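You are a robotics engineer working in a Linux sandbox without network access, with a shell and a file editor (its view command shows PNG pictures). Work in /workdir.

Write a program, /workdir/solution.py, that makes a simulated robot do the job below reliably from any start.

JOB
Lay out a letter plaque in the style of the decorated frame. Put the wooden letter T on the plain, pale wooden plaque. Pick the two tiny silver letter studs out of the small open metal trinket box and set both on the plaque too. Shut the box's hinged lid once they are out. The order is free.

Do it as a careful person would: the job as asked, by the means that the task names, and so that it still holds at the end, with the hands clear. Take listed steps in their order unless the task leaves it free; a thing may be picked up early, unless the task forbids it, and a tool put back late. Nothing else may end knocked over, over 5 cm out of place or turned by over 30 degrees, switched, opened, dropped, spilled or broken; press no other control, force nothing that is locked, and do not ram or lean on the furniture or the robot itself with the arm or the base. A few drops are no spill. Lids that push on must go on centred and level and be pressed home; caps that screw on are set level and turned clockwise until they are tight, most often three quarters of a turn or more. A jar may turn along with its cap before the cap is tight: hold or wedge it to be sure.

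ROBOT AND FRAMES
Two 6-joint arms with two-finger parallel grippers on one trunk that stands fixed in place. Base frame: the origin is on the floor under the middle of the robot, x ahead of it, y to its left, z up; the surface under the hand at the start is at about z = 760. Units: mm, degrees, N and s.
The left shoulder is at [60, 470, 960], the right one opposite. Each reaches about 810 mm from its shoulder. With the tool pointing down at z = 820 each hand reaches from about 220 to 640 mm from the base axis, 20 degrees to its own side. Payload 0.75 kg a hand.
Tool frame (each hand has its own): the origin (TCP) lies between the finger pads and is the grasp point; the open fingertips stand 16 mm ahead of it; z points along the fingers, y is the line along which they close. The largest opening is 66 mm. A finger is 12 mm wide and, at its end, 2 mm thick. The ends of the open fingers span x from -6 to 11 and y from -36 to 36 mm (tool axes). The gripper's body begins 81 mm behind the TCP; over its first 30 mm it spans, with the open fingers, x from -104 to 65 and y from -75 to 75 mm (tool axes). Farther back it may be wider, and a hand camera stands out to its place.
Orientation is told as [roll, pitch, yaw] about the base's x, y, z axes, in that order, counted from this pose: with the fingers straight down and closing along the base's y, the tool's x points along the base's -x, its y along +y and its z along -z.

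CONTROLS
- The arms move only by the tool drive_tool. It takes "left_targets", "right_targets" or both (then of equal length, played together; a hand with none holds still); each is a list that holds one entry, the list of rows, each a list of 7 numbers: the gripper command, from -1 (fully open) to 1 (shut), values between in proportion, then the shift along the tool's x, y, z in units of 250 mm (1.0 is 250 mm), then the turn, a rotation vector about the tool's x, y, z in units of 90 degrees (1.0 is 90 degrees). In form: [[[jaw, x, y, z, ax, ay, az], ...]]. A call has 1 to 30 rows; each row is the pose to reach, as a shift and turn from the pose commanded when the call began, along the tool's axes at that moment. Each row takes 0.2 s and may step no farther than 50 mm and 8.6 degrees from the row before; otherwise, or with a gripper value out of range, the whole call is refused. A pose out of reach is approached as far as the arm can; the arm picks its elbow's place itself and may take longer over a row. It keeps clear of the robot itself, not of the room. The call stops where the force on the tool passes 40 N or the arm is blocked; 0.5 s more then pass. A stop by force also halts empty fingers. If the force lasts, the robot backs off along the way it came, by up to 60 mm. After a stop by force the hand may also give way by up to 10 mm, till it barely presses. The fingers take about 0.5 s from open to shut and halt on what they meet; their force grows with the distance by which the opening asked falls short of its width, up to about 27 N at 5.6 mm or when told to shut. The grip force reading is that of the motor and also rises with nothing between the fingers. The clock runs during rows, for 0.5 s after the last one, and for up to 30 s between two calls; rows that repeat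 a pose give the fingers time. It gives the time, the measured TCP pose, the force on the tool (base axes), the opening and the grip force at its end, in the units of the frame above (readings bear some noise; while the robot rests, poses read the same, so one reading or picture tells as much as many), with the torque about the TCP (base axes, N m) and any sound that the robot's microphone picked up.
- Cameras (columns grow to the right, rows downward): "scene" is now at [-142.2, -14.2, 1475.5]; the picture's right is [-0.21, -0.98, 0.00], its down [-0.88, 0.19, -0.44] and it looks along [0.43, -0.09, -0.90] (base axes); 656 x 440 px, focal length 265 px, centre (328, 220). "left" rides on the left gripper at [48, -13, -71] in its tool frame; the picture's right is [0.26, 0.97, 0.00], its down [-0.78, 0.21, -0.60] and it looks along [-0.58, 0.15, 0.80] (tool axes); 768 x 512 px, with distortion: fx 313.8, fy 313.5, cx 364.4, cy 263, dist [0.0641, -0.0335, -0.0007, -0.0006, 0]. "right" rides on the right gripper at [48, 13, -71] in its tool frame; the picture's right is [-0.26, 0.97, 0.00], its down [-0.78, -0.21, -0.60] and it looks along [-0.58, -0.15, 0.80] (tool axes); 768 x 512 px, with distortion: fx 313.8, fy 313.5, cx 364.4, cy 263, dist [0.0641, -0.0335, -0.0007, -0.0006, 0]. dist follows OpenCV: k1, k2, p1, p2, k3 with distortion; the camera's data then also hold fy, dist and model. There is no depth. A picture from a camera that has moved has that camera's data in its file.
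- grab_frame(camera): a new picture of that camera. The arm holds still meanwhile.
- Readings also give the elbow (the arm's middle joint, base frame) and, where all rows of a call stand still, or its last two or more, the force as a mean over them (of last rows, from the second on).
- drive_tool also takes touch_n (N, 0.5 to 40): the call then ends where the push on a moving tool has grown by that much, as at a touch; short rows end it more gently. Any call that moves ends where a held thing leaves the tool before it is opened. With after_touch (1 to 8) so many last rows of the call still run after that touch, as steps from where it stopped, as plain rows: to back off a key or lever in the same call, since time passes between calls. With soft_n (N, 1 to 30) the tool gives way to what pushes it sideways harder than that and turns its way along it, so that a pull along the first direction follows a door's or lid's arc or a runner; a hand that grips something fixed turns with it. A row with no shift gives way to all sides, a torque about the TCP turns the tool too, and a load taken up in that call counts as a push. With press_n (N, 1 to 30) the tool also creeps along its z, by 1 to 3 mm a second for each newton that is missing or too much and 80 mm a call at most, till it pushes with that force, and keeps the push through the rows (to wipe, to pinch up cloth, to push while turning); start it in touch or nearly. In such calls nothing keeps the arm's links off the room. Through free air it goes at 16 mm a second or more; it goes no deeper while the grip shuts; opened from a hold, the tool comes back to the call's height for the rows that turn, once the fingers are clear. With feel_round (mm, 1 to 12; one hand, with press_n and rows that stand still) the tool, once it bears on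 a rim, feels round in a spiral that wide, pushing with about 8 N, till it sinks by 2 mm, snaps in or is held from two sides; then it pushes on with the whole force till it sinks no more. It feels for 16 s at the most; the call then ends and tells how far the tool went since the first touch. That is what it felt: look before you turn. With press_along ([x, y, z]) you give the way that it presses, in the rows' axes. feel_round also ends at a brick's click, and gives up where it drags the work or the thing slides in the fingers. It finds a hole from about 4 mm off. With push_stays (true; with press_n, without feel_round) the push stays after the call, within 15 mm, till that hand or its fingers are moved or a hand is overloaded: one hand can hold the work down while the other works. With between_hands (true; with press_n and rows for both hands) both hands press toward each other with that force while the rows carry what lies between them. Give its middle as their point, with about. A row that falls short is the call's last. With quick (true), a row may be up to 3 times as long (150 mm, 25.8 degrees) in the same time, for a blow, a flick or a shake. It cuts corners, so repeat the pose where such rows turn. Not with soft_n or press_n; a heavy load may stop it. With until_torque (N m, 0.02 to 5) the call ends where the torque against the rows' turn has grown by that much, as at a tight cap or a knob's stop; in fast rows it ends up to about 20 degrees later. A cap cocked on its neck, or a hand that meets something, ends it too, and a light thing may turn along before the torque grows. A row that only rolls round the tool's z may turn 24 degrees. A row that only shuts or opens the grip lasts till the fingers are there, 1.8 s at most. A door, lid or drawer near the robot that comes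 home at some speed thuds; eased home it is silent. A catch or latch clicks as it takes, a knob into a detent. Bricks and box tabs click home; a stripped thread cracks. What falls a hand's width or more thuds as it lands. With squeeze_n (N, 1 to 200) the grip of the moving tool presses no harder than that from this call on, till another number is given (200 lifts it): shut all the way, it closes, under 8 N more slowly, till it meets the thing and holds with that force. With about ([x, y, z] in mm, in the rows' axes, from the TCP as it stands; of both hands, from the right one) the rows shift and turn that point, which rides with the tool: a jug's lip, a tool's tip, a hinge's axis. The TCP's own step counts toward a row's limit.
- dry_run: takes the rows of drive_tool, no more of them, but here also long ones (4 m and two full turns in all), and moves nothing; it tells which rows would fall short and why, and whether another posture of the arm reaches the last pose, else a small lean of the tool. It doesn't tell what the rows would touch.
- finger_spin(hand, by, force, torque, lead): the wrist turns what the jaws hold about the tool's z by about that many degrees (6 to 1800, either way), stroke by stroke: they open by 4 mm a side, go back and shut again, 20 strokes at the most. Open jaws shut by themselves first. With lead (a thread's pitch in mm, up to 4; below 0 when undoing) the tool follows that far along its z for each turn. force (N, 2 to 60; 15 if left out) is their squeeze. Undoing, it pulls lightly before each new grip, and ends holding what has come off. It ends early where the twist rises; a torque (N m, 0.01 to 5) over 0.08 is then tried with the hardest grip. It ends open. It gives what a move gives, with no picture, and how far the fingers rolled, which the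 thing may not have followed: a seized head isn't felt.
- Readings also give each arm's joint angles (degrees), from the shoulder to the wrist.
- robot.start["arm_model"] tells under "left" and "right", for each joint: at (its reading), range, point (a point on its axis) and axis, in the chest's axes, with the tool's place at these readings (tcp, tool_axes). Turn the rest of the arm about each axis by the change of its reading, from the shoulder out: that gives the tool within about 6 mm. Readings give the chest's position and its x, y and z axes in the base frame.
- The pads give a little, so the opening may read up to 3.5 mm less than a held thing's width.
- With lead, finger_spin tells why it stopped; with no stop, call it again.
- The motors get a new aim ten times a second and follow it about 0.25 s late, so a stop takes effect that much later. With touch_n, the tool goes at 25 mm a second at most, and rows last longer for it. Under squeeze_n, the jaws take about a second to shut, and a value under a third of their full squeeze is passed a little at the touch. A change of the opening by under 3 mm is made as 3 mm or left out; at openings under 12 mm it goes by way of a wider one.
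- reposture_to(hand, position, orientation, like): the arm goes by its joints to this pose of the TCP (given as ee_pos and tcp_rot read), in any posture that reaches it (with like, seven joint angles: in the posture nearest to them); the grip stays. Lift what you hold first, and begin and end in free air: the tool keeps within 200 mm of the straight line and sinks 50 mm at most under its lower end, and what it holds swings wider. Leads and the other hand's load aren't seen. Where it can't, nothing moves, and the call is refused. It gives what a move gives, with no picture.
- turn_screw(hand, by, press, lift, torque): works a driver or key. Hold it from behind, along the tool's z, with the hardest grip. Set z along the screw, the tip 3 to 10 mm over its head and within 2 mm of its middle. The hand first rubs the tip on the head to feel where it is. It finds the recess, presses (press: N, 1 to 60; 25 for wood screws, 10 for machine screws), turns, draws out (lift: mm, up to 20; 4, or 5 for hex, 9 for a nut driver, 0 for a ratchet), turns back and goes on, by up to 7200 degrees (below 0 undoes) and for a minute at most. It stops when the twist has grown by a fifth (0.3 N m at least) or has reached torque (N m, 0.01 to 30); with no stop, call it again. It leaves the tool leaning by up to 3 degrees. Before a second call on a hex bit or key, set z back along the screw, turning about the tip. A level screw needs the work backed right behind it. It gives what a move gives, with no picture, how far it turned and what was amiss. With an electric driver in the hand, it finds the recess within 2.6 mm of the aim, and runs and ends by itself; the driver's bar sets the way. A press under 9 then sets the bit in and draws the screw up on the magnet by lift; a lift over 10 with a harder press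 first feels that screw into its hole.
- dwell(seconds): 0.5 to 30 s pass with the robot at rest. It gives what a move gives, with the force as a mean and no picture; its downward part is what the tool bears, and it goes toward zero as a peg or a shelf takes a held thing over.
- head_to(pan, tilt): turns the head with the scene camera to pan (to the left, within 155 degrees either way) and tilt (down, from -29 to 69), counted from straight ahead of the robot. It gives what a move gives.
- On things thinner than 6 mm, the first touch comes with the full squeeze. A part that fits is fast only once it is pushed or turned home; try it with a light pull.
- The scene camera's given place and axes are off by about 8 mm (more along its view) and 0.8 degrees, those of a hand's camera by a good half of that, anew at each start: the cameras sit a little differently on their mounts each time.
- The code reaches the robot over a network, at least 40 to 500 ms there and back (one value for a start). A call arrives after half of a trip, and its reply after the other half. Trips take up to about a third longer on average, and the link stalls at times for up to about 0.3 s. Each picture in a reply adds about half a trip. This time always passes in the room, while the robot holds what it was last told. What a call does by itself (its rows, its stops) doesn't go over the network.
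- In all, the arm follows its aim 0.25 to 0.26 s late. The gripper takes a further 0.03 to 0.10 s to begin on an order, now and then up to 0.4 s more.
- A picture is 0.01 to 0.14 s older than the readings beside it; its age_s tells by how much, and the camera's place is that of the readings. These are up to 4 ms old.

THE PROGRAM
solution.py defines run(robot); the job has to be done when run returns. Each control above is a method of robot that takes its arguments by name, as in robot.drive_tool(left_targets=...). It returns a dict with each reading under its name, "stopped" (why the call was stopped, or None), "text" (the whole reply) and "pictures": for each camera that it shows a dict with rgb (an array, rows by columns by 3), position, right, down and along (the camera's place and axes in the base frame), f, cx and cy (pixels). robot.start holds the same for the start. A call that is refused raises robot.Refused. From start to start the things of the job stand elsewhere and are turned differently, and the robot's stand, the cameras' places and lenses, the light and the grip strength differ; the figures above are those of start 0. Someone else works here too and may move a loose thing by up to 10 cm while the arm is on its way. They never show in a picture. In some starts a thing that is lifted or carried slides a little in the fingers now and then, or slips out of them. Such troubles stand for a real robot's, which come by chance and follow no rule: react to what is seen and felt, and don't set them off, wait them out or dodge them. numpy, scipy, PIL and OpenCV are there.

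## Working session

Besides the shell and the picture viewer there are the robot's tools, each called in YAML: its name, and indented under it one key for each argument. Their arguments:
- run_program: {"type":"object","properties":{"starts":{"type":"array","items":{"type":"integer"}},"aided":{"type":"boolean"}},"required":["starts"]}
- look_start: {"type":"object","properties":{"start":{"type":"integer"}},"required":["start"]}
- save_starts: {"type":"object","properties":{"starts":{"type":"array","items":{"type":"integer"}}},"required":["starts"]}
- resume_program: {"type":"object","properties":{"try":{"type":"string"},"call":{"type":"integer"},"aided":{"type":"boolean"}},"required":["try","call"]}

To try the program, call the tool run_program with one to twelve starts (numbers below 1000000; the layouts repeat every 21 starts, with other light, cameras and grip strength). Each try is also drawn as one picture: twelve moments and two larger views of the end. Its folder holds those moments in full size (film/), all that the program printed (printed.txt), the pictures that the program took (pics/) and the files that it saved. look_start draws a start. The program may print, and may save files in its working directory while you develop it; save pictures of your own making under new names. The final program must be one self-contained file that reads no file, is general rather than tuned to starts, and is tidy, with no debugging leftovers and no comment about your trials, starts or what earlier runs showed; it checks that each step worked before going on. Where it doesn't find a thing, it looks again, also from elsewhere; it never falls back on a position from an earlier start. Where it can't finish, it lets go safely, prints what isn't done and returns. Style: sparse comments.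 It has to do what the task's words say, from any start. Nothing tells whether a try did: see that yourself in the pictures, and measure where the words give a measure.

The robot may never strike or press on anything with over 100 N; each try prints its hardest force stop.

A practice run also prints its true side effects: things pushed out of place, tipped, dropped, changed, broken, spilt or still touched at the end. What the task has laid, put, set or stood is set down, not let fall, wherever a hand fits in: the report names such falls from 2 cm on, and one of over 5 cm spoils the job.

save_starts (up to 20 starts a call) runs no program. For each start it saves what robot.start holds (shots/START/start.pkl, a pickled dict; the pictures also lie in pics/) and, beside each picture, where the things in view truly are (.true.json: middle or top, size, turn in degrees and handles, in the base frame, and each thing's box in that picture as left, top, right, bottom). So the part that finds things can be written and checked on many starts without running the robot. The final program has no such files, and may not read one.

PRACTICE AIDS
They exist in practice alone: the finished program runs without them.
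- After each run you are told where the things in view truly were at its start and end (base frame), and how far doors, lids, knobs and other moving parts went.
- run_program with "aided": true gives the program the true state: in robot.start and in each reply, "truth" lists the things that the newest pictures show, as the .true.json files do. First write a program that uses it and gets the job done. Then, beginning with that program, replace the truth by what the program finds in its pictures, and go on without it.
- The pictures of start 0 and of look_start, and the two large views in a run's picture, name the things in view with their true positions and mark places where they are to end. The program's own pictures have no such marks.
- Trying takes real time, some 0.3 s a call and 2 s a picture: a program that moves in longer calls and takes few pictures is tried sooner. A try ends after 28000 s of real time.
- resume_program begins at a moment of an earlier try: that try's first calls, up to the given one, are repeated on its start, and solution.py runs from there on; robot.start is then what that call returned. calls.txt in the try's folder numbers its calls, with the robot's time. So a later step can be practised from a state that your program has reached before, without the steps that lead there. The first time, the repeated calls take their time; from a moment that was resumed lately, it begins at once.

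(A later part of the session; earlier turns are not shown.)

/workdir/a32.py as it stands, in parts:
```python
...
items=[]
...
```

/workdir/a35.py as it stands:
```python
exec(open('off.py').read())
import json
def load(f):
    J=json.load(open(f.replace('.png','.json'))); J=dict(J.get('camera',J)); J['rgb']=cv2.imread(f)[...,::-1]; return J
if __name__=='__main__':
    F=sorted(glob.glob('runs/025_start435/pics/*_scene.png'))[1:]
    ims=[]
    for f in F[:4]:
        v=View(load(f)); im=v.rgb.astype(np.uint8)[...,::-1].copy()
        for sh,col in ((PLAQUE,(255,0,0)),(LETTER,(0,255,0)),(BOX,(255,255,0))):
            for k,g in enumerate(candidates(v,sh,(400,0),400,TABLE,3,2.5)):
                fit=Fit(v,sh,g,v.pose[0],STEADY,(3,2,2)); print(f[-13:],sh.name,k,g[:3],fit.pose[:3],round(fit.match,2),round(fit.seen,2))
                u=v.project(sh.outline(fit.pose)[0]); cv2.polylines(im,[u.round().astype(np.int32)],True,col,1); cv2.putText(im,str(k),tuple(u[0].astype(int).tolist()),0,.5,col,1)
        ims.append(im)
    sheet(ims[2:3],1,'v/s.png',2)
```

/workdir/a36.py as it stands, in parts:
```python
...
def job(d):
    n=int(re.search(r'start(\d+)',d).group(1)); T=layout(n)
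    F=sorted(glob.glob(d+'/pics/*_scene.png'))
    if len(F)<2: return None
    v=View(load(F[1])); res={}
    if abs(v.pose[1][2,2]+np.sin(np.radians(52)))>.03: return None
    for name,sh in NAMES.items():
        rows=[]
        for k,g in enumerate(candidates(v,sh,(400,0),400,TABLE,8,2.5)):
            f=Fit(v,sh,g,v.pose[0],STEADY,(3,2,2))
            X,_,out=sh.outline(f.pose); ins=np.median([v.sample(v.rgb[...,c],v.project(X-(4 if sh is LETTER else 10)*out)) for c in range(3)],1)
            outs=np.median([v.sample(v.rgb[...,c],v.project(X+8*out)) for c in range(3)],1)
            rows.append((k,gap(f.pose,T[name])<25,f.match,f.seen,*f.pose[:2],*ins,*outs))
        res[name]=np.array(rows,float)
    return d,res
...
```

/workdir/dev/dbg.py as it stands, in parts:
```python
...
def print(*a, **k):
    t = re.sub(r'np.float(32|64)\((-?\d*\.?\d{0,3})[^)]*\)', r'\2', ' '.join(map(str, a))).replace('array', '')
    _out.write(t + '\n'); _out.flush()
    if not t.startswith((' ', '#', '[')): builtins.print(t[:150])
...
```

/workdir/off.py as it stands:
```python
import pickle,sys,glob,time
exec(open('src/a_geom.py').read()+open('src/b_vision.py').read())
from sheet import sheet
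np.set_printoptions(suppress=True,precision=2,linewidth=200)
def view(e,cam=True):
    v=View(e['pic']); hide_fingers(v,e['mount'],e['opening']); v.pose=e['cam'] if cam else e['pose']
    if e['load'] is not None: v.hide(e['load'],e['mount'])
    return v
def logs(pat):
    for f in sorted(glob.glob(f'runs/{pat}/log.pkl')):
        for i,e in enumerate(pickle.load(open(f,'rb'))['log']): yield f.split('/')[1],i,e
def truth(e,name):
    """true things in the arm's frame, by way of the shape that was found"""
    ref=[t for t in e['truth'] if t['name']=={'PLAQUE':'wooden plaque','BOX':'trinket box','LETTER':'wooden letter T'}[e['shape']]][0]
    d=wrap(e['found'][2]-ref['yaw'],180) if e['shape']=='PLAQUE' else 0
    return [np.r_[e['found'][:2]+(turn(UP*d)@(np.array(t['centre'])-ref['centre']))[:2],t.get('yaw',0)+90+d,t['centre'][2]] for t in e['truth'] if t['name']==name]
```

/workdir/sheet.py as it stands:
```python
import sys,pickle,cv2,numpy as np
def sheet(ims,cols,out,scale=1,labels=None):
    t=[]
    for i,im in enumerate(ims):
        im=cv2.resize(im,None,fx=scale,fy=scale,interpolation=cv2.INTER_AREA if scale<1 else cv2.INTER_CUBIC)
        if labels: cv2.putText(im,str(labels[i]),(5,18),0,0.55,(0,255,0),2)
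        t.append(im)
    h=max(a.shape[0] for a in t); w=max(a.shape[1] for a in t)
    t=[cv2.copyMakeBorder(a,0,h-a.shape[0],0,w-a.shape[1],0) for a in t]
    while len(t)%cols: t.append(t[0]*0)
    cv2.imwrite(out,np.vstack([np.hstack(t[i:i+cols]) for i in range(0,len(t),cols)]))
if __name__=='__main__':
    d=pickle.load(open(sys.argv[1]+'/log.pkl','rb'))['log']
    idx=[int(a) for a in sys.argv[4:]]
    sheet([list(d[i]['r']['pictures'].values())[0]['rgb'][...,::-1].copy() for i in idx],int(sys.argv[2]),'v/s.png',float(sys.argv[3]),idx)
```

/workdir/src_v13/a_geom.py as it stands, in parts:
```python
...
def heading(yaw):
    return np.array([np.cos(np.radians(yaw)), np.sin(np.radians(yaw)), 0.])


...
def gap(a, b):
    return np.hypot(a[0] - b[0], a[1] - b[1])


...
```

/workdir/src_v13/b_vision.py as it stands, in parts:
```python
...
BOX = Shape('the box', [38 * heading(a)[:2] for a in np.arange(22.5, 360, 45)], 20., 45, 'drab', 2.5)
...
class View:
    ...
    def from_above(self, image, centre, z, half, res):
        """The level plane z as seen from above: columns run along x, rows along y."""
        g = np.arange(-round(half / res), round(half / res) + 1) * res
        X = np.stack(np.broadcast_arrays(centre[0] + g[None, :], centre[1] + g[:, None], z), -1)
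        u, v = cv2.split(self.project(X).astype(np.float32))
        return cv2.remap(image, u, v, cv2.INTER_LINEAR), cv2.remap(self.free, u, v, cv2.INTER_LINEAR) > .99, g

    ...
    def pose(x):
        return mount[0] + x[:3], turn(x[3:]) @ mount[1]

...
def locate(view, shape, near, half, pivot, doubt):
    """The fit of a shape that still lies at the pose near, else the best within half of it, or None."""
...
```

```bash
cd /workdir && python - <<'P'
import pickle,numpy as np
np.set_printoptions(suppress=True,precision=2,linewidth=200)
R=pickle.load(open('v/a36.pkl','rb'))
for name in R[0][1]:
    print(name)
    for d,r in R:
        a=r[name]; t=a[a[:,1]>0]; f=a[a[:,1]==0]
        if not len(t) or t[0,0]>0 or t[:,2].max()-f[:,2].max()<.05:
            print(' ',d[5:],'true',t[:1,[0,2,4,5]].ravel(),'best false',f[f[:,2].argmax()][[0,2,4,5]],'first',a[0,[2,4,5]])
P
python - <<'P'
import json,glob
for m in (0,6,15,16,21):
    for f in glob.glob(f'/workdir/shots/{m}/pics/*scene.true.json'):
        J=json.load(open(f)); J=J if isinstance(J,list) else [v for v in J.values() if isinstance(v,list)][0]
        print(m,[(t['name'][-6:],t['centre'][:2]) for t in J if t['name'] in('wooden plaque','wooden letter T','trinket box')])
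P
```

```text
wooden plaque
  024_start421 true [] best false [  0.     1.   445.38 -40.9 ] first [  1.   445.38 -40.9 ]
  024_start424 true [  4.     0.71 380.61  36.37] best false [  0.     1.   393.97  37.79] first [  1.   393.97  37.79]
  025_start428 true [  3.     0.71 460.46  64.28] best false [  0.     0.95 470.12  74.06] first [  0.95 470.12  74.06]
  025_start435 true [  1.     1.   298.87 -76.  ] best false [  6.     0.79 675.89 285.58] first [  0.78 676.06 285.57]
wooden letter T
  024_start421 true [] best false [  0.     1.   459.56 251.65] first [  1.   459.56 251.65]
  024_start424 true [] best false [  0.     1.   468.14 176.37] first [  1.   468.14 176.37]
  025_start428 true [] best false [  0.     1.   506.26 246.27] first [  1.   506.26 246.27]
trinket box
  015_start115 true [  0.     0.68 389.15 -83.93] best false [  5.     0.66 788.01   6.81] first [  0.68 389.15 -83.93]
  015_start119 true [   0.      0.68  441.18 -150.48] best false [   2.      0.76  619.65 -269.59] first [   0.68  441.18 -150.48]
  018_start13 true [   0.      0.76  402.48 -104.2 ] best false [   1.      0.79  578.85 -222.99] first [   0.76  402.48 -104.2 ]
  019_start14 true [   0.      0.78  438.71 -135.17] best false [   1.      0.77  616.08 -219.22] first [   0.78  438.71 -135.17]
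  020_start211 true [   0.      0.64  489.24 -198.5 ] best false [   1.      0.77  672.43 -286.11] first [   0.64  489.24 -198.5 ]
  020_start212 true [   0.      0.78  471.47 -193.78] best false [   2.      0.79  643.42 -309.04] first [   0.78  471.47 -193.78]
  020_start213 true [  2.     0.78 441.46 -47.82] best false [   0.      0.74  613.93 -172.38] first [   0.74  613.93 -172.38]
  020_start217 true [  2.     0.76 381.58 -85.62] best false [  4.     0.79 804.61   4.22] first [   0.76  558.15 -199.57]
  020_start218 true [   0.      0.78  506.58 -102.03] best false [   1.      0.75  691.7  -191.58] first [   0.78  506.58 -102.03]
  020_start219 true [   0.      0.71  437.85 -128.27] best false [   2.      0.75  616.31 -213.22] first [   0.71  437.85 -128.27]
  020_start222 true [  0.     0.77 455.93 -98.66] best false [   1.      0.79  636.86 -188.1 ] first [  0.77 455.93 -98.66]
  020_start226 true [  0.     0.75 441.31 -97.13] best false [   1.      0.73  615.55 -217.6 ] first [  0.75 441.31 -97.13]
  024_start421 true [] best false [   1.      0.71  489.82 -169.31] first [   0.67  663.2  -256.06]
  024_start424 true [] best false [   0.      0.77  415.46 -104.77] first [   0.77  415.46 -104.77]
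  024_start426 true [  0.     0.57 375.59 -94.08] best false [  6.     0.73 772.98 -12.89] first [  0.57 375.59 -94.08]
  024_start431 true [   0.      0.78  475.72 -184.66] best false [   1.      0.74  649.05 -271.36] first [   0.78  475.72 -184.66]
  024_start440 true [   0.      0.73  373.24 -138.21] best false [  4.     0.7  794.43 -63.79] first [   0.73  373.24 -138.21]
  025_start427 true [  0.     0.81 398.98 -79.85] best false [  4.     0.79 808.22  12.38] first [  0.81 398.98 -79.85]
  025_start428 true [] best false [  4.     0.92 513.84 -87.15] first [  0.86 513.16 -86.66]
0 [('tter T', [307.0, 171.0]), ('plaque', [370.0, 35.0]), ('et box', [390.0, -100.0])]
6 [('tter T', [382.0, 195.0]), ('plaque', [288.0, 37.0]), ('et box', [390.0, -100.0])]
15 [('tter T', [378.0, 199.0]), ('plaque', [294.0, -77.0]), ('et box', [390.0, -200.0])]
16 [('tter T', [449.0, 250.0]), ('plaque', [406.0, 15.0]), ('et box', [440.0, -100.0])]
21 [('tter T', [307.0, 171.0]), ('plaque', [370.0, 35.0]), ('et box', [390.0, -100.0])]
```

```bash
cd /workdir && sed -i 's/gap(f.pose,T\[name\])<25/gap(f.pose,T[name])<42/; s/,\*ins,\*outs))/,*ins,*outs,*(f.pose[:2]-T[name][:2])))/' a36.py && python a36.py && python - <<'P'
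import pickle,numpy as np
np.set_printoptions(suppress=True,precision=2,linewidth=200)
R=pickle.load(open('v/a36.pkl','rb'))
q=lambda x:np.percentile(x,[0,10,50,90,100])
for name in R[0][1]:
    T=np.array([r[name][r[name][:,1]>0][np.argmax(r[name][r[name][:,1]>0][:,2])] for d,r in R]); F=np.vstack([r[name][(r[name][:,1]==0)&(r[name][:,2]>.55)] for d,r in R])
    print(name,'offset',q(np.hypot(T[:,12],T[:,13])))
    for lab,A in (('true',T),('false',F)):
        print('  ',lab,len(A),'match',q(A[:,2]),'r in/out',q(A[:,6]/A[:,9]),'r in',q(A[:,6]),'b/r in',q(A[:,8]/A[:,6]),'dist',q(np.hypot(A[:,4],A[:,5])))
P
```

```text
52
wooden plaque coarse rank [51  1] true match min [0.95 0.97 0.98 0.99] false max [0.79 0.8  0.84 0.89] margin [0.11 0.16 0.2  0.21 0.24]
wooden letter T coarse rank [52] true match min [0.98 1.   1.   1.  ] false max [0.83 0.84 0.85 0.89] margin [0.11 0.15 0.16 0.17 0.18]
trinket box coarse rank [49  1  2] true match min [0.57 0.64 0.68 0.68] false max [0.79 0.79 0.79 0.8 ] margin [-0.16 -0.14 -0.08 -0.03 -0.03]
wooden plaque offset [ 1.38  4.55 12.06 19.72 31.19]
   true 52 match [0.95 0.99 1.   1.   1.  ] r in/out [1.02 1.08 1.11 1.18 1.19] r in [163.72 199.88 225.1  251.63 254.88] b/r in [0.47 0.51 0.58 0.67 0.76] dist [279.99 322.37 376.96 462.65 475.91]
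   false 156 match [0.56 0.58 0.63 0.72 0.89] r in/out [0.58 0.73 0.98 1.07 1.28] r in [ 75.82  91.48 131.9  253.53 255.  ] b/r in [0.18 0.33 0.64 0.78 0.94] dist [379.82 627.92 698.11 762.3  789.98]
wooden letter T offset [ 2.24  6.09 12.95 20.73 39.43]
   true 52 match [0.98 1.   1.   1.   1.  ] r in/out [1.01 1.04 1.12 1.17 1.22] r in [195.73 211.65 242.03 255.   255.  ] b/r in [0.43 0.53 0.6  0.7  0.78] dist [328.59 368.91 447.7  523.85 562.99]
   false 310 match [0.55 0.59 0.69 0.78 0.89] r in/out [0.56 0.68 1.02 1.21 1.35] r in [ 71.35  96.65 137.69 214.88 255.  ] b/r in [0.2  0.57 0.67 0.78 0.93] dist [531.61 657.2  717.47 780.08 798.75]
trinket box offset [ 0.93  3.92 12.81 21.98 30.69]
   true 52 match [0.57 0.72 0.78 0.92 0.98] r in/out [0.28 0.31 0.36 0.43 0.48] r in [36.46 45.44 55.47 71.91 84.79] b/r in [0.17 0.25 0.29 0.35 0.42] dist [380.33 391.1  451.23 519.23 531.68]
   false 209 match [0.55 0.57 0.64 0.75 0.8 ] r in/out [0.7  1.01 1.08 1.35 2.02] r in [ 99.43 133.83 228.   254.71 255.  ] b/r in [0.36 0.52 0.6  0.78 0.93] dist [575.03 603.64 667.73 781.86 812.45]
```

```bash
cd /workdir
for s in 428 429 430; do echo $s; ls runs/025_start$s/pics | grep png | sed 's/.png//;s/_right/r/;s/_left/l/;s/_scene/s/' | tr '\n' ' '; echo; done
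python - <<'P'
from sheet import sheet
import cv2,glob
F=sorted(glob.glob('runs/025_start430/pics/*_right.png'))
n=[f for f in F if int(f.split('/')[-1][:3])>88][:20]
sheet([cv2.imread(f)[:380] for f in n],4,'v/s.png',.5,[f.split('/')[-1][:3] for f in n])
P
```

```text
428
000l 000r 000s 008s 010s 012s 016r 017r 021r 024r 029s 033l 034l 038l 040l 043l 048l 050l 066l 080l 087r 089r 094r 097r 111r 124r 126r 131r 133r 138r 140r 145r 147r 160r 174r 176r 178r 193r 195r 
429
000l 000r 000s 008s 010s 012s 016r 017r 021r 023r 029s 033l 034l 038l 040l 043l 048l 050l 067l 081l 088r 090r 095r 097r 112r 126r 128r 133r 135r 156r 159r 161r 178r 180r 
430
000l 000r 000s 008s 010s 012s 016r 017r 021r 023r 029s 033l 034l 038l 040l 043l 048l 054l 056l 059l 064l 066l 083l 099l 107r 109r 114r 116r 130r 143r 145r 150r 152r 171r 173r 176r 178r 180r 183r 185r 187r 190r 192r 194r 196r 199r 201r 203r 205r 207r 209r 212r 214r 216r 218r 220r 222r 225r 227r 229r 232r 234r 236r 239r 241r 243r 245r 247r 250r 252r 254r 256r 258r 260r 262r 264r 267r 269r 271r 273r 275r 278r 280r 282r 284r 287r 289r 291r 293r 295r 297r 299r 302r 304r 306r 308r 310r 312r 314r 316r 319r 321r 323r 325r 327r 330r 332r 334r 336r 338r 340r 343r 345r 347r 349r 351r 353r 355r 357r 359r 361r 363r 366r 368r 370r 372r 374r 376r 379r 381r 383r 385r 387r 389r 391r 393r 395r 398r 400r 402r 404r 406r 408r 410r 412r 414r 416r 419r 421r 423r 425r 427r 429r 431r 434r 436r 438r 440r 442r 444r 446r 448r 450r 452r 454r 456r 471r 473r 479l 484r 486r 488r 490r 492r 494r 499r 501r 514r 525r 527r 
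```

View /workdir/v/s.png

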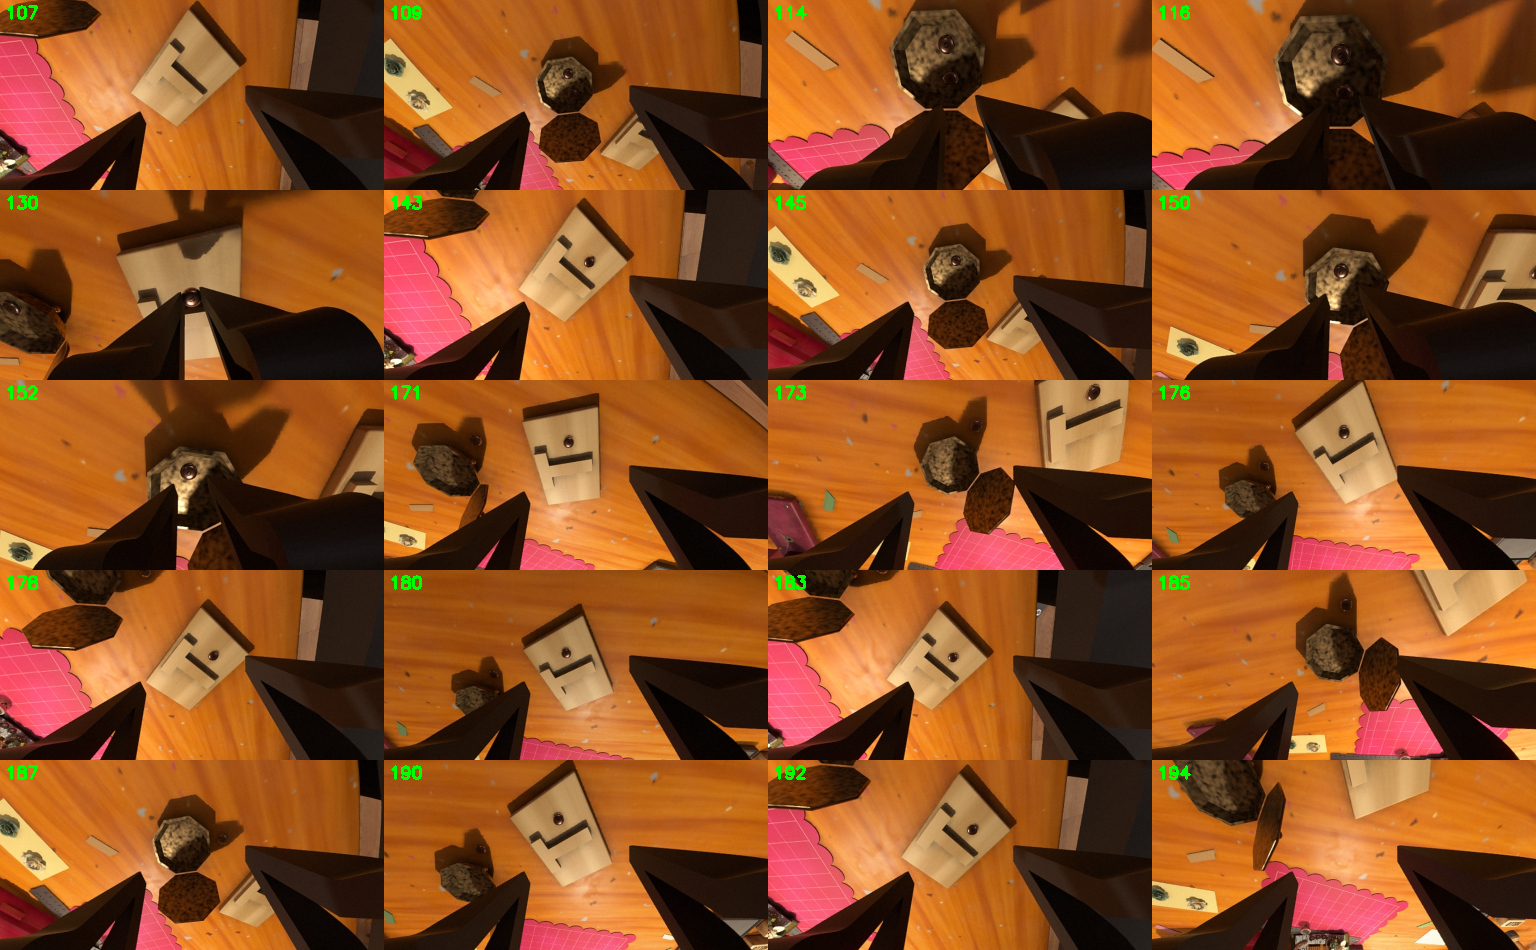

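```bash
cd /workdir && cat > a37.py <<'P'
exec(open('a35.py').read().split("if __name__")[0])
from multiprocessing import Pool
cv2.setNumThreads(1)
def chans(rgb):
    r,g,b=cv2.split(rgb)
    return dict(g=np.log(g+8),r=np.log(r+8),b=np.log(b+8),g2=np.log(g+2),r2=np.log(r+2),warm=np.log(r+4)-np.log(b+4),orange=np.log(np.maximum(r-b,0)+6),yel=np.log(np.maximum(g-b,0)+6),mix=np.log(np.maximum(r+g-1.5*b,0)+10))
def rn(light, free, res, sat=.1, pw=16):
    light = cv2.GaussianBlur(light, (0, 0), .75 / res)
    dx, dy = (cv2.Sobel(light, cv2.CV_32F, i, 1 - i, scale=.125 / res) for i in (1, 0))
    slope, agree, seen = np.hypot(dx, dy) + 1e-6, 0., 0.
    for a in range(0, 360, 10):
        out = heading(a)[:2].astype(np.float32)
        rise = dx * out[0] + dy * out[1]
        vote = np.clip(rise / sat, 0, 1) * (rise / slope) ** pw * free
        sh=[-np.round(out[::-1] * r / res).astype(int) for r in (5.5, 6, 6.5, 7)]
        agree = agree + np.max([np.roll(vote,s,(0,1)) for s in sh],0); seen = seen + np.max([np.roll(free,s,(0,1)) for s in sh],0)
    return cv2.GaussianBlur(agree / np.maximum(seen, 28),(0,0),1)
def patch(f):
    v=View(load(f)); b=locate(v,BOX,np.array([395,-101,22.,760]),60,v.pose[0],np.diag([5.,5,6])**2)
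    if b is None: return
    v.pose=b.camera; c=b.pose[:2]+D
    rgb,free,g=v.from_above(v.rgb,c,762.5,20,.5); return rgb,free.astype(np.float32)
D=np.array([-52.,28])
if __name__=='__main__':
    ims=[];labs=[];P=[]
    for f in sorted(glob.glob('runs/025_start430/pics/*_right.png')):
        k=int(f.split('/')[-1][:3])
        if k in (171,173,185,187,220,222,232,234,275,278,280,323,325,327,473,488,490,492,494):
            p=patch(f)
            if p is None: continue
            P.append((k,p)); ims.append(np.clip(p[0][...,::-1]*2,0,255).astype(np.uint8)); labs.append(k)
            print(k,{n:round(float(rn(c,p[1],.5)[16:-16,16:-16].max()),2) for n,c in chans(p[0]).items()})
    pickle.dump(P,open('v/a37.pkl','wb')); sheet(ims,7,'v/s.png',2.5,labs)
P
python a37.py
```

```text
171 {'g': 0.55, 'r': 0.6, 'b': 0.31, 'g2': 0.58, 'r2': 0.61, 'warm': 0.76, 'orange': 0.77, 'yel': 0.76, 'mix': 0.76}
173 {'g': 0.48, 'r': 0.49, 'b': 0.39, 'g2': 0.52, 'r2': 0.5, 'warm': 0.84, 'orange': 0.77, 'yel': 0.85, 'mix': 0.71}
185 {'g': 0.47, 'r': 0.52, 'b': 0.34, 'g2': 0.5, 'r2': 0.54, 'warm': 0.74, 'orange': 0.75, 'yel': 0.84, 'mix': 0.74}
187 {'g': 0.5, 'r': 0.54, 'b': 0.31, 'g2': 0.53, 'r2': 0.55, 'warm': 0.71, 'orange': 0.74, 'yel': 0.77, 'mix': 0.7}
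220 {'g': 0.49, 'r': 0.51, 'b': 0.35, 'g2': 0.51, 'r2': 0.52, 'warm': 0.8, 'orange': 0.65, 'yel': 0.74, 'mix': 0.65}
222 {'g': 0.53, 'r': 0.51, 'b': 0.33, 'g2': 0.56, 'r2': 0.52, 'warm': 0.85, 'orange': 0.75, 'yel': 0.88, 'mix': 0.72}
234 {'g': 0.48, 'r': 0.43, 'b': 0.35, 'g2': 0.52, 'r2': 0.45, 'warm': 0.8, 'orange': 0.72, 'yel': 0.79, 'mix': 0.62}
278 {'g': 0.48, 'r': 0.5, 'b': 0.31, 'g2': 0.5, 'r2': 0.51, 'warm': 0.81, 'orange': 0.65, 'yel': 0.74, 'mix': 0.64}
323 {'g': 0.28, 'r': 0.31, 'b': 0.36, 'g2': 0.31, 'r2': 0.31, 'warm': 0.37, 'orange': 0.33, 'yel': 0.34, 'mix': 0.33}
327 {'g': 0.21, 'r': 0.21, 'b': 0.25, 'g2': 0.21, 'r2': 0.21, 'warm': 0.2, 'orange': 0.22, 'yel': 0.22, 'mix': 0.21}
473 {'g': 0.64, 'r': 0.69, 'b': 0.43, 'g2': 0.65, 'r2': 0.69, 'warm': 0.7, 'orange': 0.79, 'yel': 0.82, 'mix': 0.79}
488 {'g': 0.23, 'r': 0.26, 'b': 0.21, 'g2': 0.23, 'r2': 0.26, 'warm': 0.37, 'orange': 0.37, 'yel': 0.38, 'mix': 0.36}
492 {'g': 0.2, 'r': 0.21, 'b': 0.19, 'g2': 0.2, 'r2': 0.21, 'warm': 0.31, 'orange': 0.3, 'yel': 0.32, 'mix': 0.31}
494 {'g': 0.68, 'r': 0.69, 'b': 0.56, 'g2': 0.68, 'r2': 0.7, 'warm': 0.6, 'orange': 0.78, 'yel': 0.8, 'mix': 0.77}
```

View /workdir/v/s.png

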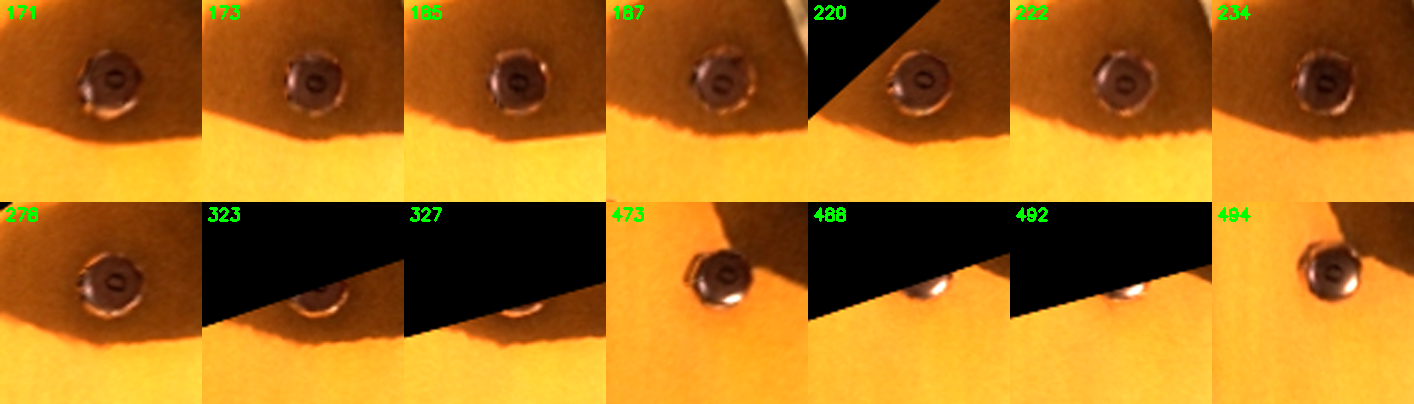

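```bash
cd /workdir
cat > a38.py <<'P'
exec(open('a37.py').read().split("if __name__")[0])
def peaks(score,g,centre,half):
    score=score*(np.hypot(g[:, None], g[None, :]) < half); out=[]
    while score.max()>.3 and len(out)<8:
        i, j = np.unravel_index(score.argmax(), score.shape)
        out.append((np.array([centre[0] + g[j], centre[1] + g[i]]),score[i,j],i,j))
        score[np.hypot(g[:, None] - g[i], g[None, :] - g[j]) < 11] = 0
    return out
items=[]
for run,i,e in logs('0[12][0-9]_*'):
    if not e.get('truth') or run<'012' or run[:3] in('016','017','018','019'): continue
    for c,h,b,r in e.get('studs',[]):
        if b==760 and (run!='012_start12' or i<70) and (run!='012_start7' or i<70): items.append((run,i,e,c,h,r))
def job(it):
    run,i,e,c,h,r=it; v=view(e)
    st=[np.array(t['centre']) for t in e['truth'] if t['name']=='letter stud']
    rgb, free, g = v.from_above(v.rgb, c, 762.5, h + 12, .5); free=free.astype(np.float32)
    C=chans(rgb); C['yel+g']=(C['yel']+C['g'])/1.5; C['yel+r']=(C['yel']+C['r'])/1.5; out={}
    for n in ('g','yel','yel+g','orange'):
        rows=[]
        for p,q,a,b in peaks(rn(C[n],free,.5),g,c,h):
            d=np.hypot(g[:, None] - g[a], g[None, :] - g[b]); ratio=np.median(rgb[d<5.5][:,1])/(np.median(rgb[(d>8)&(d<11)][:,1])+1)
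            near=[s for s in st if gap(p,s)<15]
            rows.append((q,ratio,(1 if near[0][2]<764 else 2) if near else 0,*p))
        out[n]=rows
    return run,i,h,out
if __name__=='__main__':
    with Pool(2) as p: R=p.map(job,items)
    pickle.dump(R,open('v/a38.pkl','wb'))
    for n in R[0][3]:
        T=sorted((round(float(max(x for x in o[n] if x[2]==1)[0]),2),round(float(max(x for x in o[n] if x[2]==1)[1]),2)) for r,i,h,o in R if any(x[2]==1 for x in o[n]))
        F=sorted(((round(float(x[0]),2),round(float(x[1]),2),r[-7:],i) for r,i,h,o in R for x in o[n] if x[2]==0),reverse=True)
        print(n,'true',len(T),T[:9],'max ratio',max(t[1] for t in T)); print('   false',F[:5]); print('   false, not paler',[f for f in F if f[1]<1.0][:9])
    for k,p in pickle.load(open('v/a37.pkl','rb')):
        C=chans(p[0]); print(k,round(float(rn((C['yel']+C['g'])/1.5,p[1],.5)[16:-16,16:-16].max()),2),end='; ')
P
time python a38.py
```

```text
Traceback (most recent call last):
  File "/workdir/a38.py", line 1, in <module>
    exec(open('a37.py').read().split("if __name__")[0])
    ~~~~^^^^^^^^^^^^^^^^^^^^^^^^^^^^^^^^^^^^^^^^^^^^^^^
  File "<string>", line 1
    exec(open('a35.py').read().split("
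                                     ^
SyntaxError: unterminated string literal (detected at line 1)

real	0m0.034s
user	0m0.029s
sys	0m0.004s
```

```bash
cd /workdir && sed -i '1s/.*/from a37 import */' a38.py && time python a38.py
```

```text
g true 34 [(0.4, 0.58), (0.41, 0.69), (0.41, 0.76), (0.42, 0.51), (0.44, 0.66), (0.45, 0.55), (0.49, 0.58), (0.5, 0.62), (0.51, 0.55)] max ratio 0.76
   false [(0.89, 0.38, '_start7', 43), (0.89, 0.31, '_start7', 21), (0.89, 0.23, '_start7', 67), (0.88, 0.36, '_start7', 69), (0.88, 0.21, '_start7', 42)]
   false, not paler [(0.89, 0.38, '_start7', 43), (0.89, 0.31, '_start7', 21), (0.89, 0.23, '_start7', 67), (0.88, 0.36, '_start7', 69), (0.88, 0.21, '_start7', 42), (0.87, 0.3, 'start12', 33), (0.86, 0.29, 'start12', 61), (0.86, 0.21, '_start7', 47), (0.85, 0.19, '_start7', 48)]
yel true 31 [(0.37, 0.37), (0.41, 0.51), (0.76, 0.58), (0.83, 0.53), (0.84, 0.52), (0.85, 0.47), (0.86, 0.54), (0.86, 0.6), (0.87, 0.46)] max ratio 0.6
   false [(0.95, 0.3, '_start7', 21), (0.95, 0.2, '_start7', 42), (0.94, 0.31, '_start7', 29), (0.94, 0.22, '_start7', 67), (0.94, 0.19, '_start7', 31)]
   false, not paler [(0.95, 0.3, '_start7', 21), (0.95, 0.2, '_start7', 42), (0.94, 0.31, '_start7', 29), (0.94, 0.22, '_start7', 67), (0.94, 0.19, '_start7', 31), (0.94, 0.18, '_start7', 68), (0.94, 0.18, '_start7', 34), (0.93, 0.36, '_start7', 43), (0.93, 0.32, 'start12', 34)]
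yel+g true 35 [(0.4, 0.38), (0.4, 0.62), (0.41, 0.58), (0.41, 0.66), (0.45, 0.51), (0.45, 0.66), (0.6, 0.54), (0.63, 0.57), (0.72, 0.47)] max ratio 0.66
   false [(0.93, 0.3, '_start7', 21), (0.92, 0.38, '_start7', 43), (0.92, 0.22, '_start7', 67), (0.92, 0.21, '_start7', 42), (0.91, 0.36, '_start7', 69)]
   false, not paler [(0.93, 0.3, '_start7', 21), (0.92, 0.38, '_start7', 43), (0.92, 0.22, '_start7', 67), (0.92, 0.21, '_start7', 42), (0.91, 0.36, '_start7', 69), (0.91, 0.33, 'start12', 34), (0.91, 0.32, '_start7', 29), (0.91, 0.3, 'start12', 33), (0.91, 0.29, 'start12', 61)]
orange true 32 [(0.35, 0.52), (0.38, 0.38), (0.43, 0.49), (0.67, 0.58), (0.73, 0.53), (0.75, 0.6), (0.8, 0.47), (0.81, 0.46), (0.81, 0.54)] max ratio 0.6
   false [(0.95, 0.32, '_start7', 29), (0.94, 0.29, '_start7', 28), (0.94, 0.2, '_start7', 42), (0.94, 0.18, '_start7', 68), (0.93, 0.19, '_start7', 31)]
   false, not paler [(0.95, 0.32, '_start7', 29), (0.94, 0.29, '_start7', 28), (0.94, 0.2, '_start7', 42), (0.94, 0.18, '_start7', 68), (0.93, 0.19, '_start7', 31), (0.92, 0.3, '_start7', 21), (0.91, 0.32, 'start12', 35), (0.91, 0.32, 'start12', 34), (0.91, 0.2, '_start7', 22)]
171 0.73; 173 0.71; 185 0.73; 187 0.67; 220 0.65; 222 0.74; 234 0.57; 278 0.67; 323 0.31; 327 0.21; 473 0.78; 488 0.36; 492 0.31; 494 0.77; 
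real	1m28.519s
user	2m42.854s
sys	0m1.994s
```

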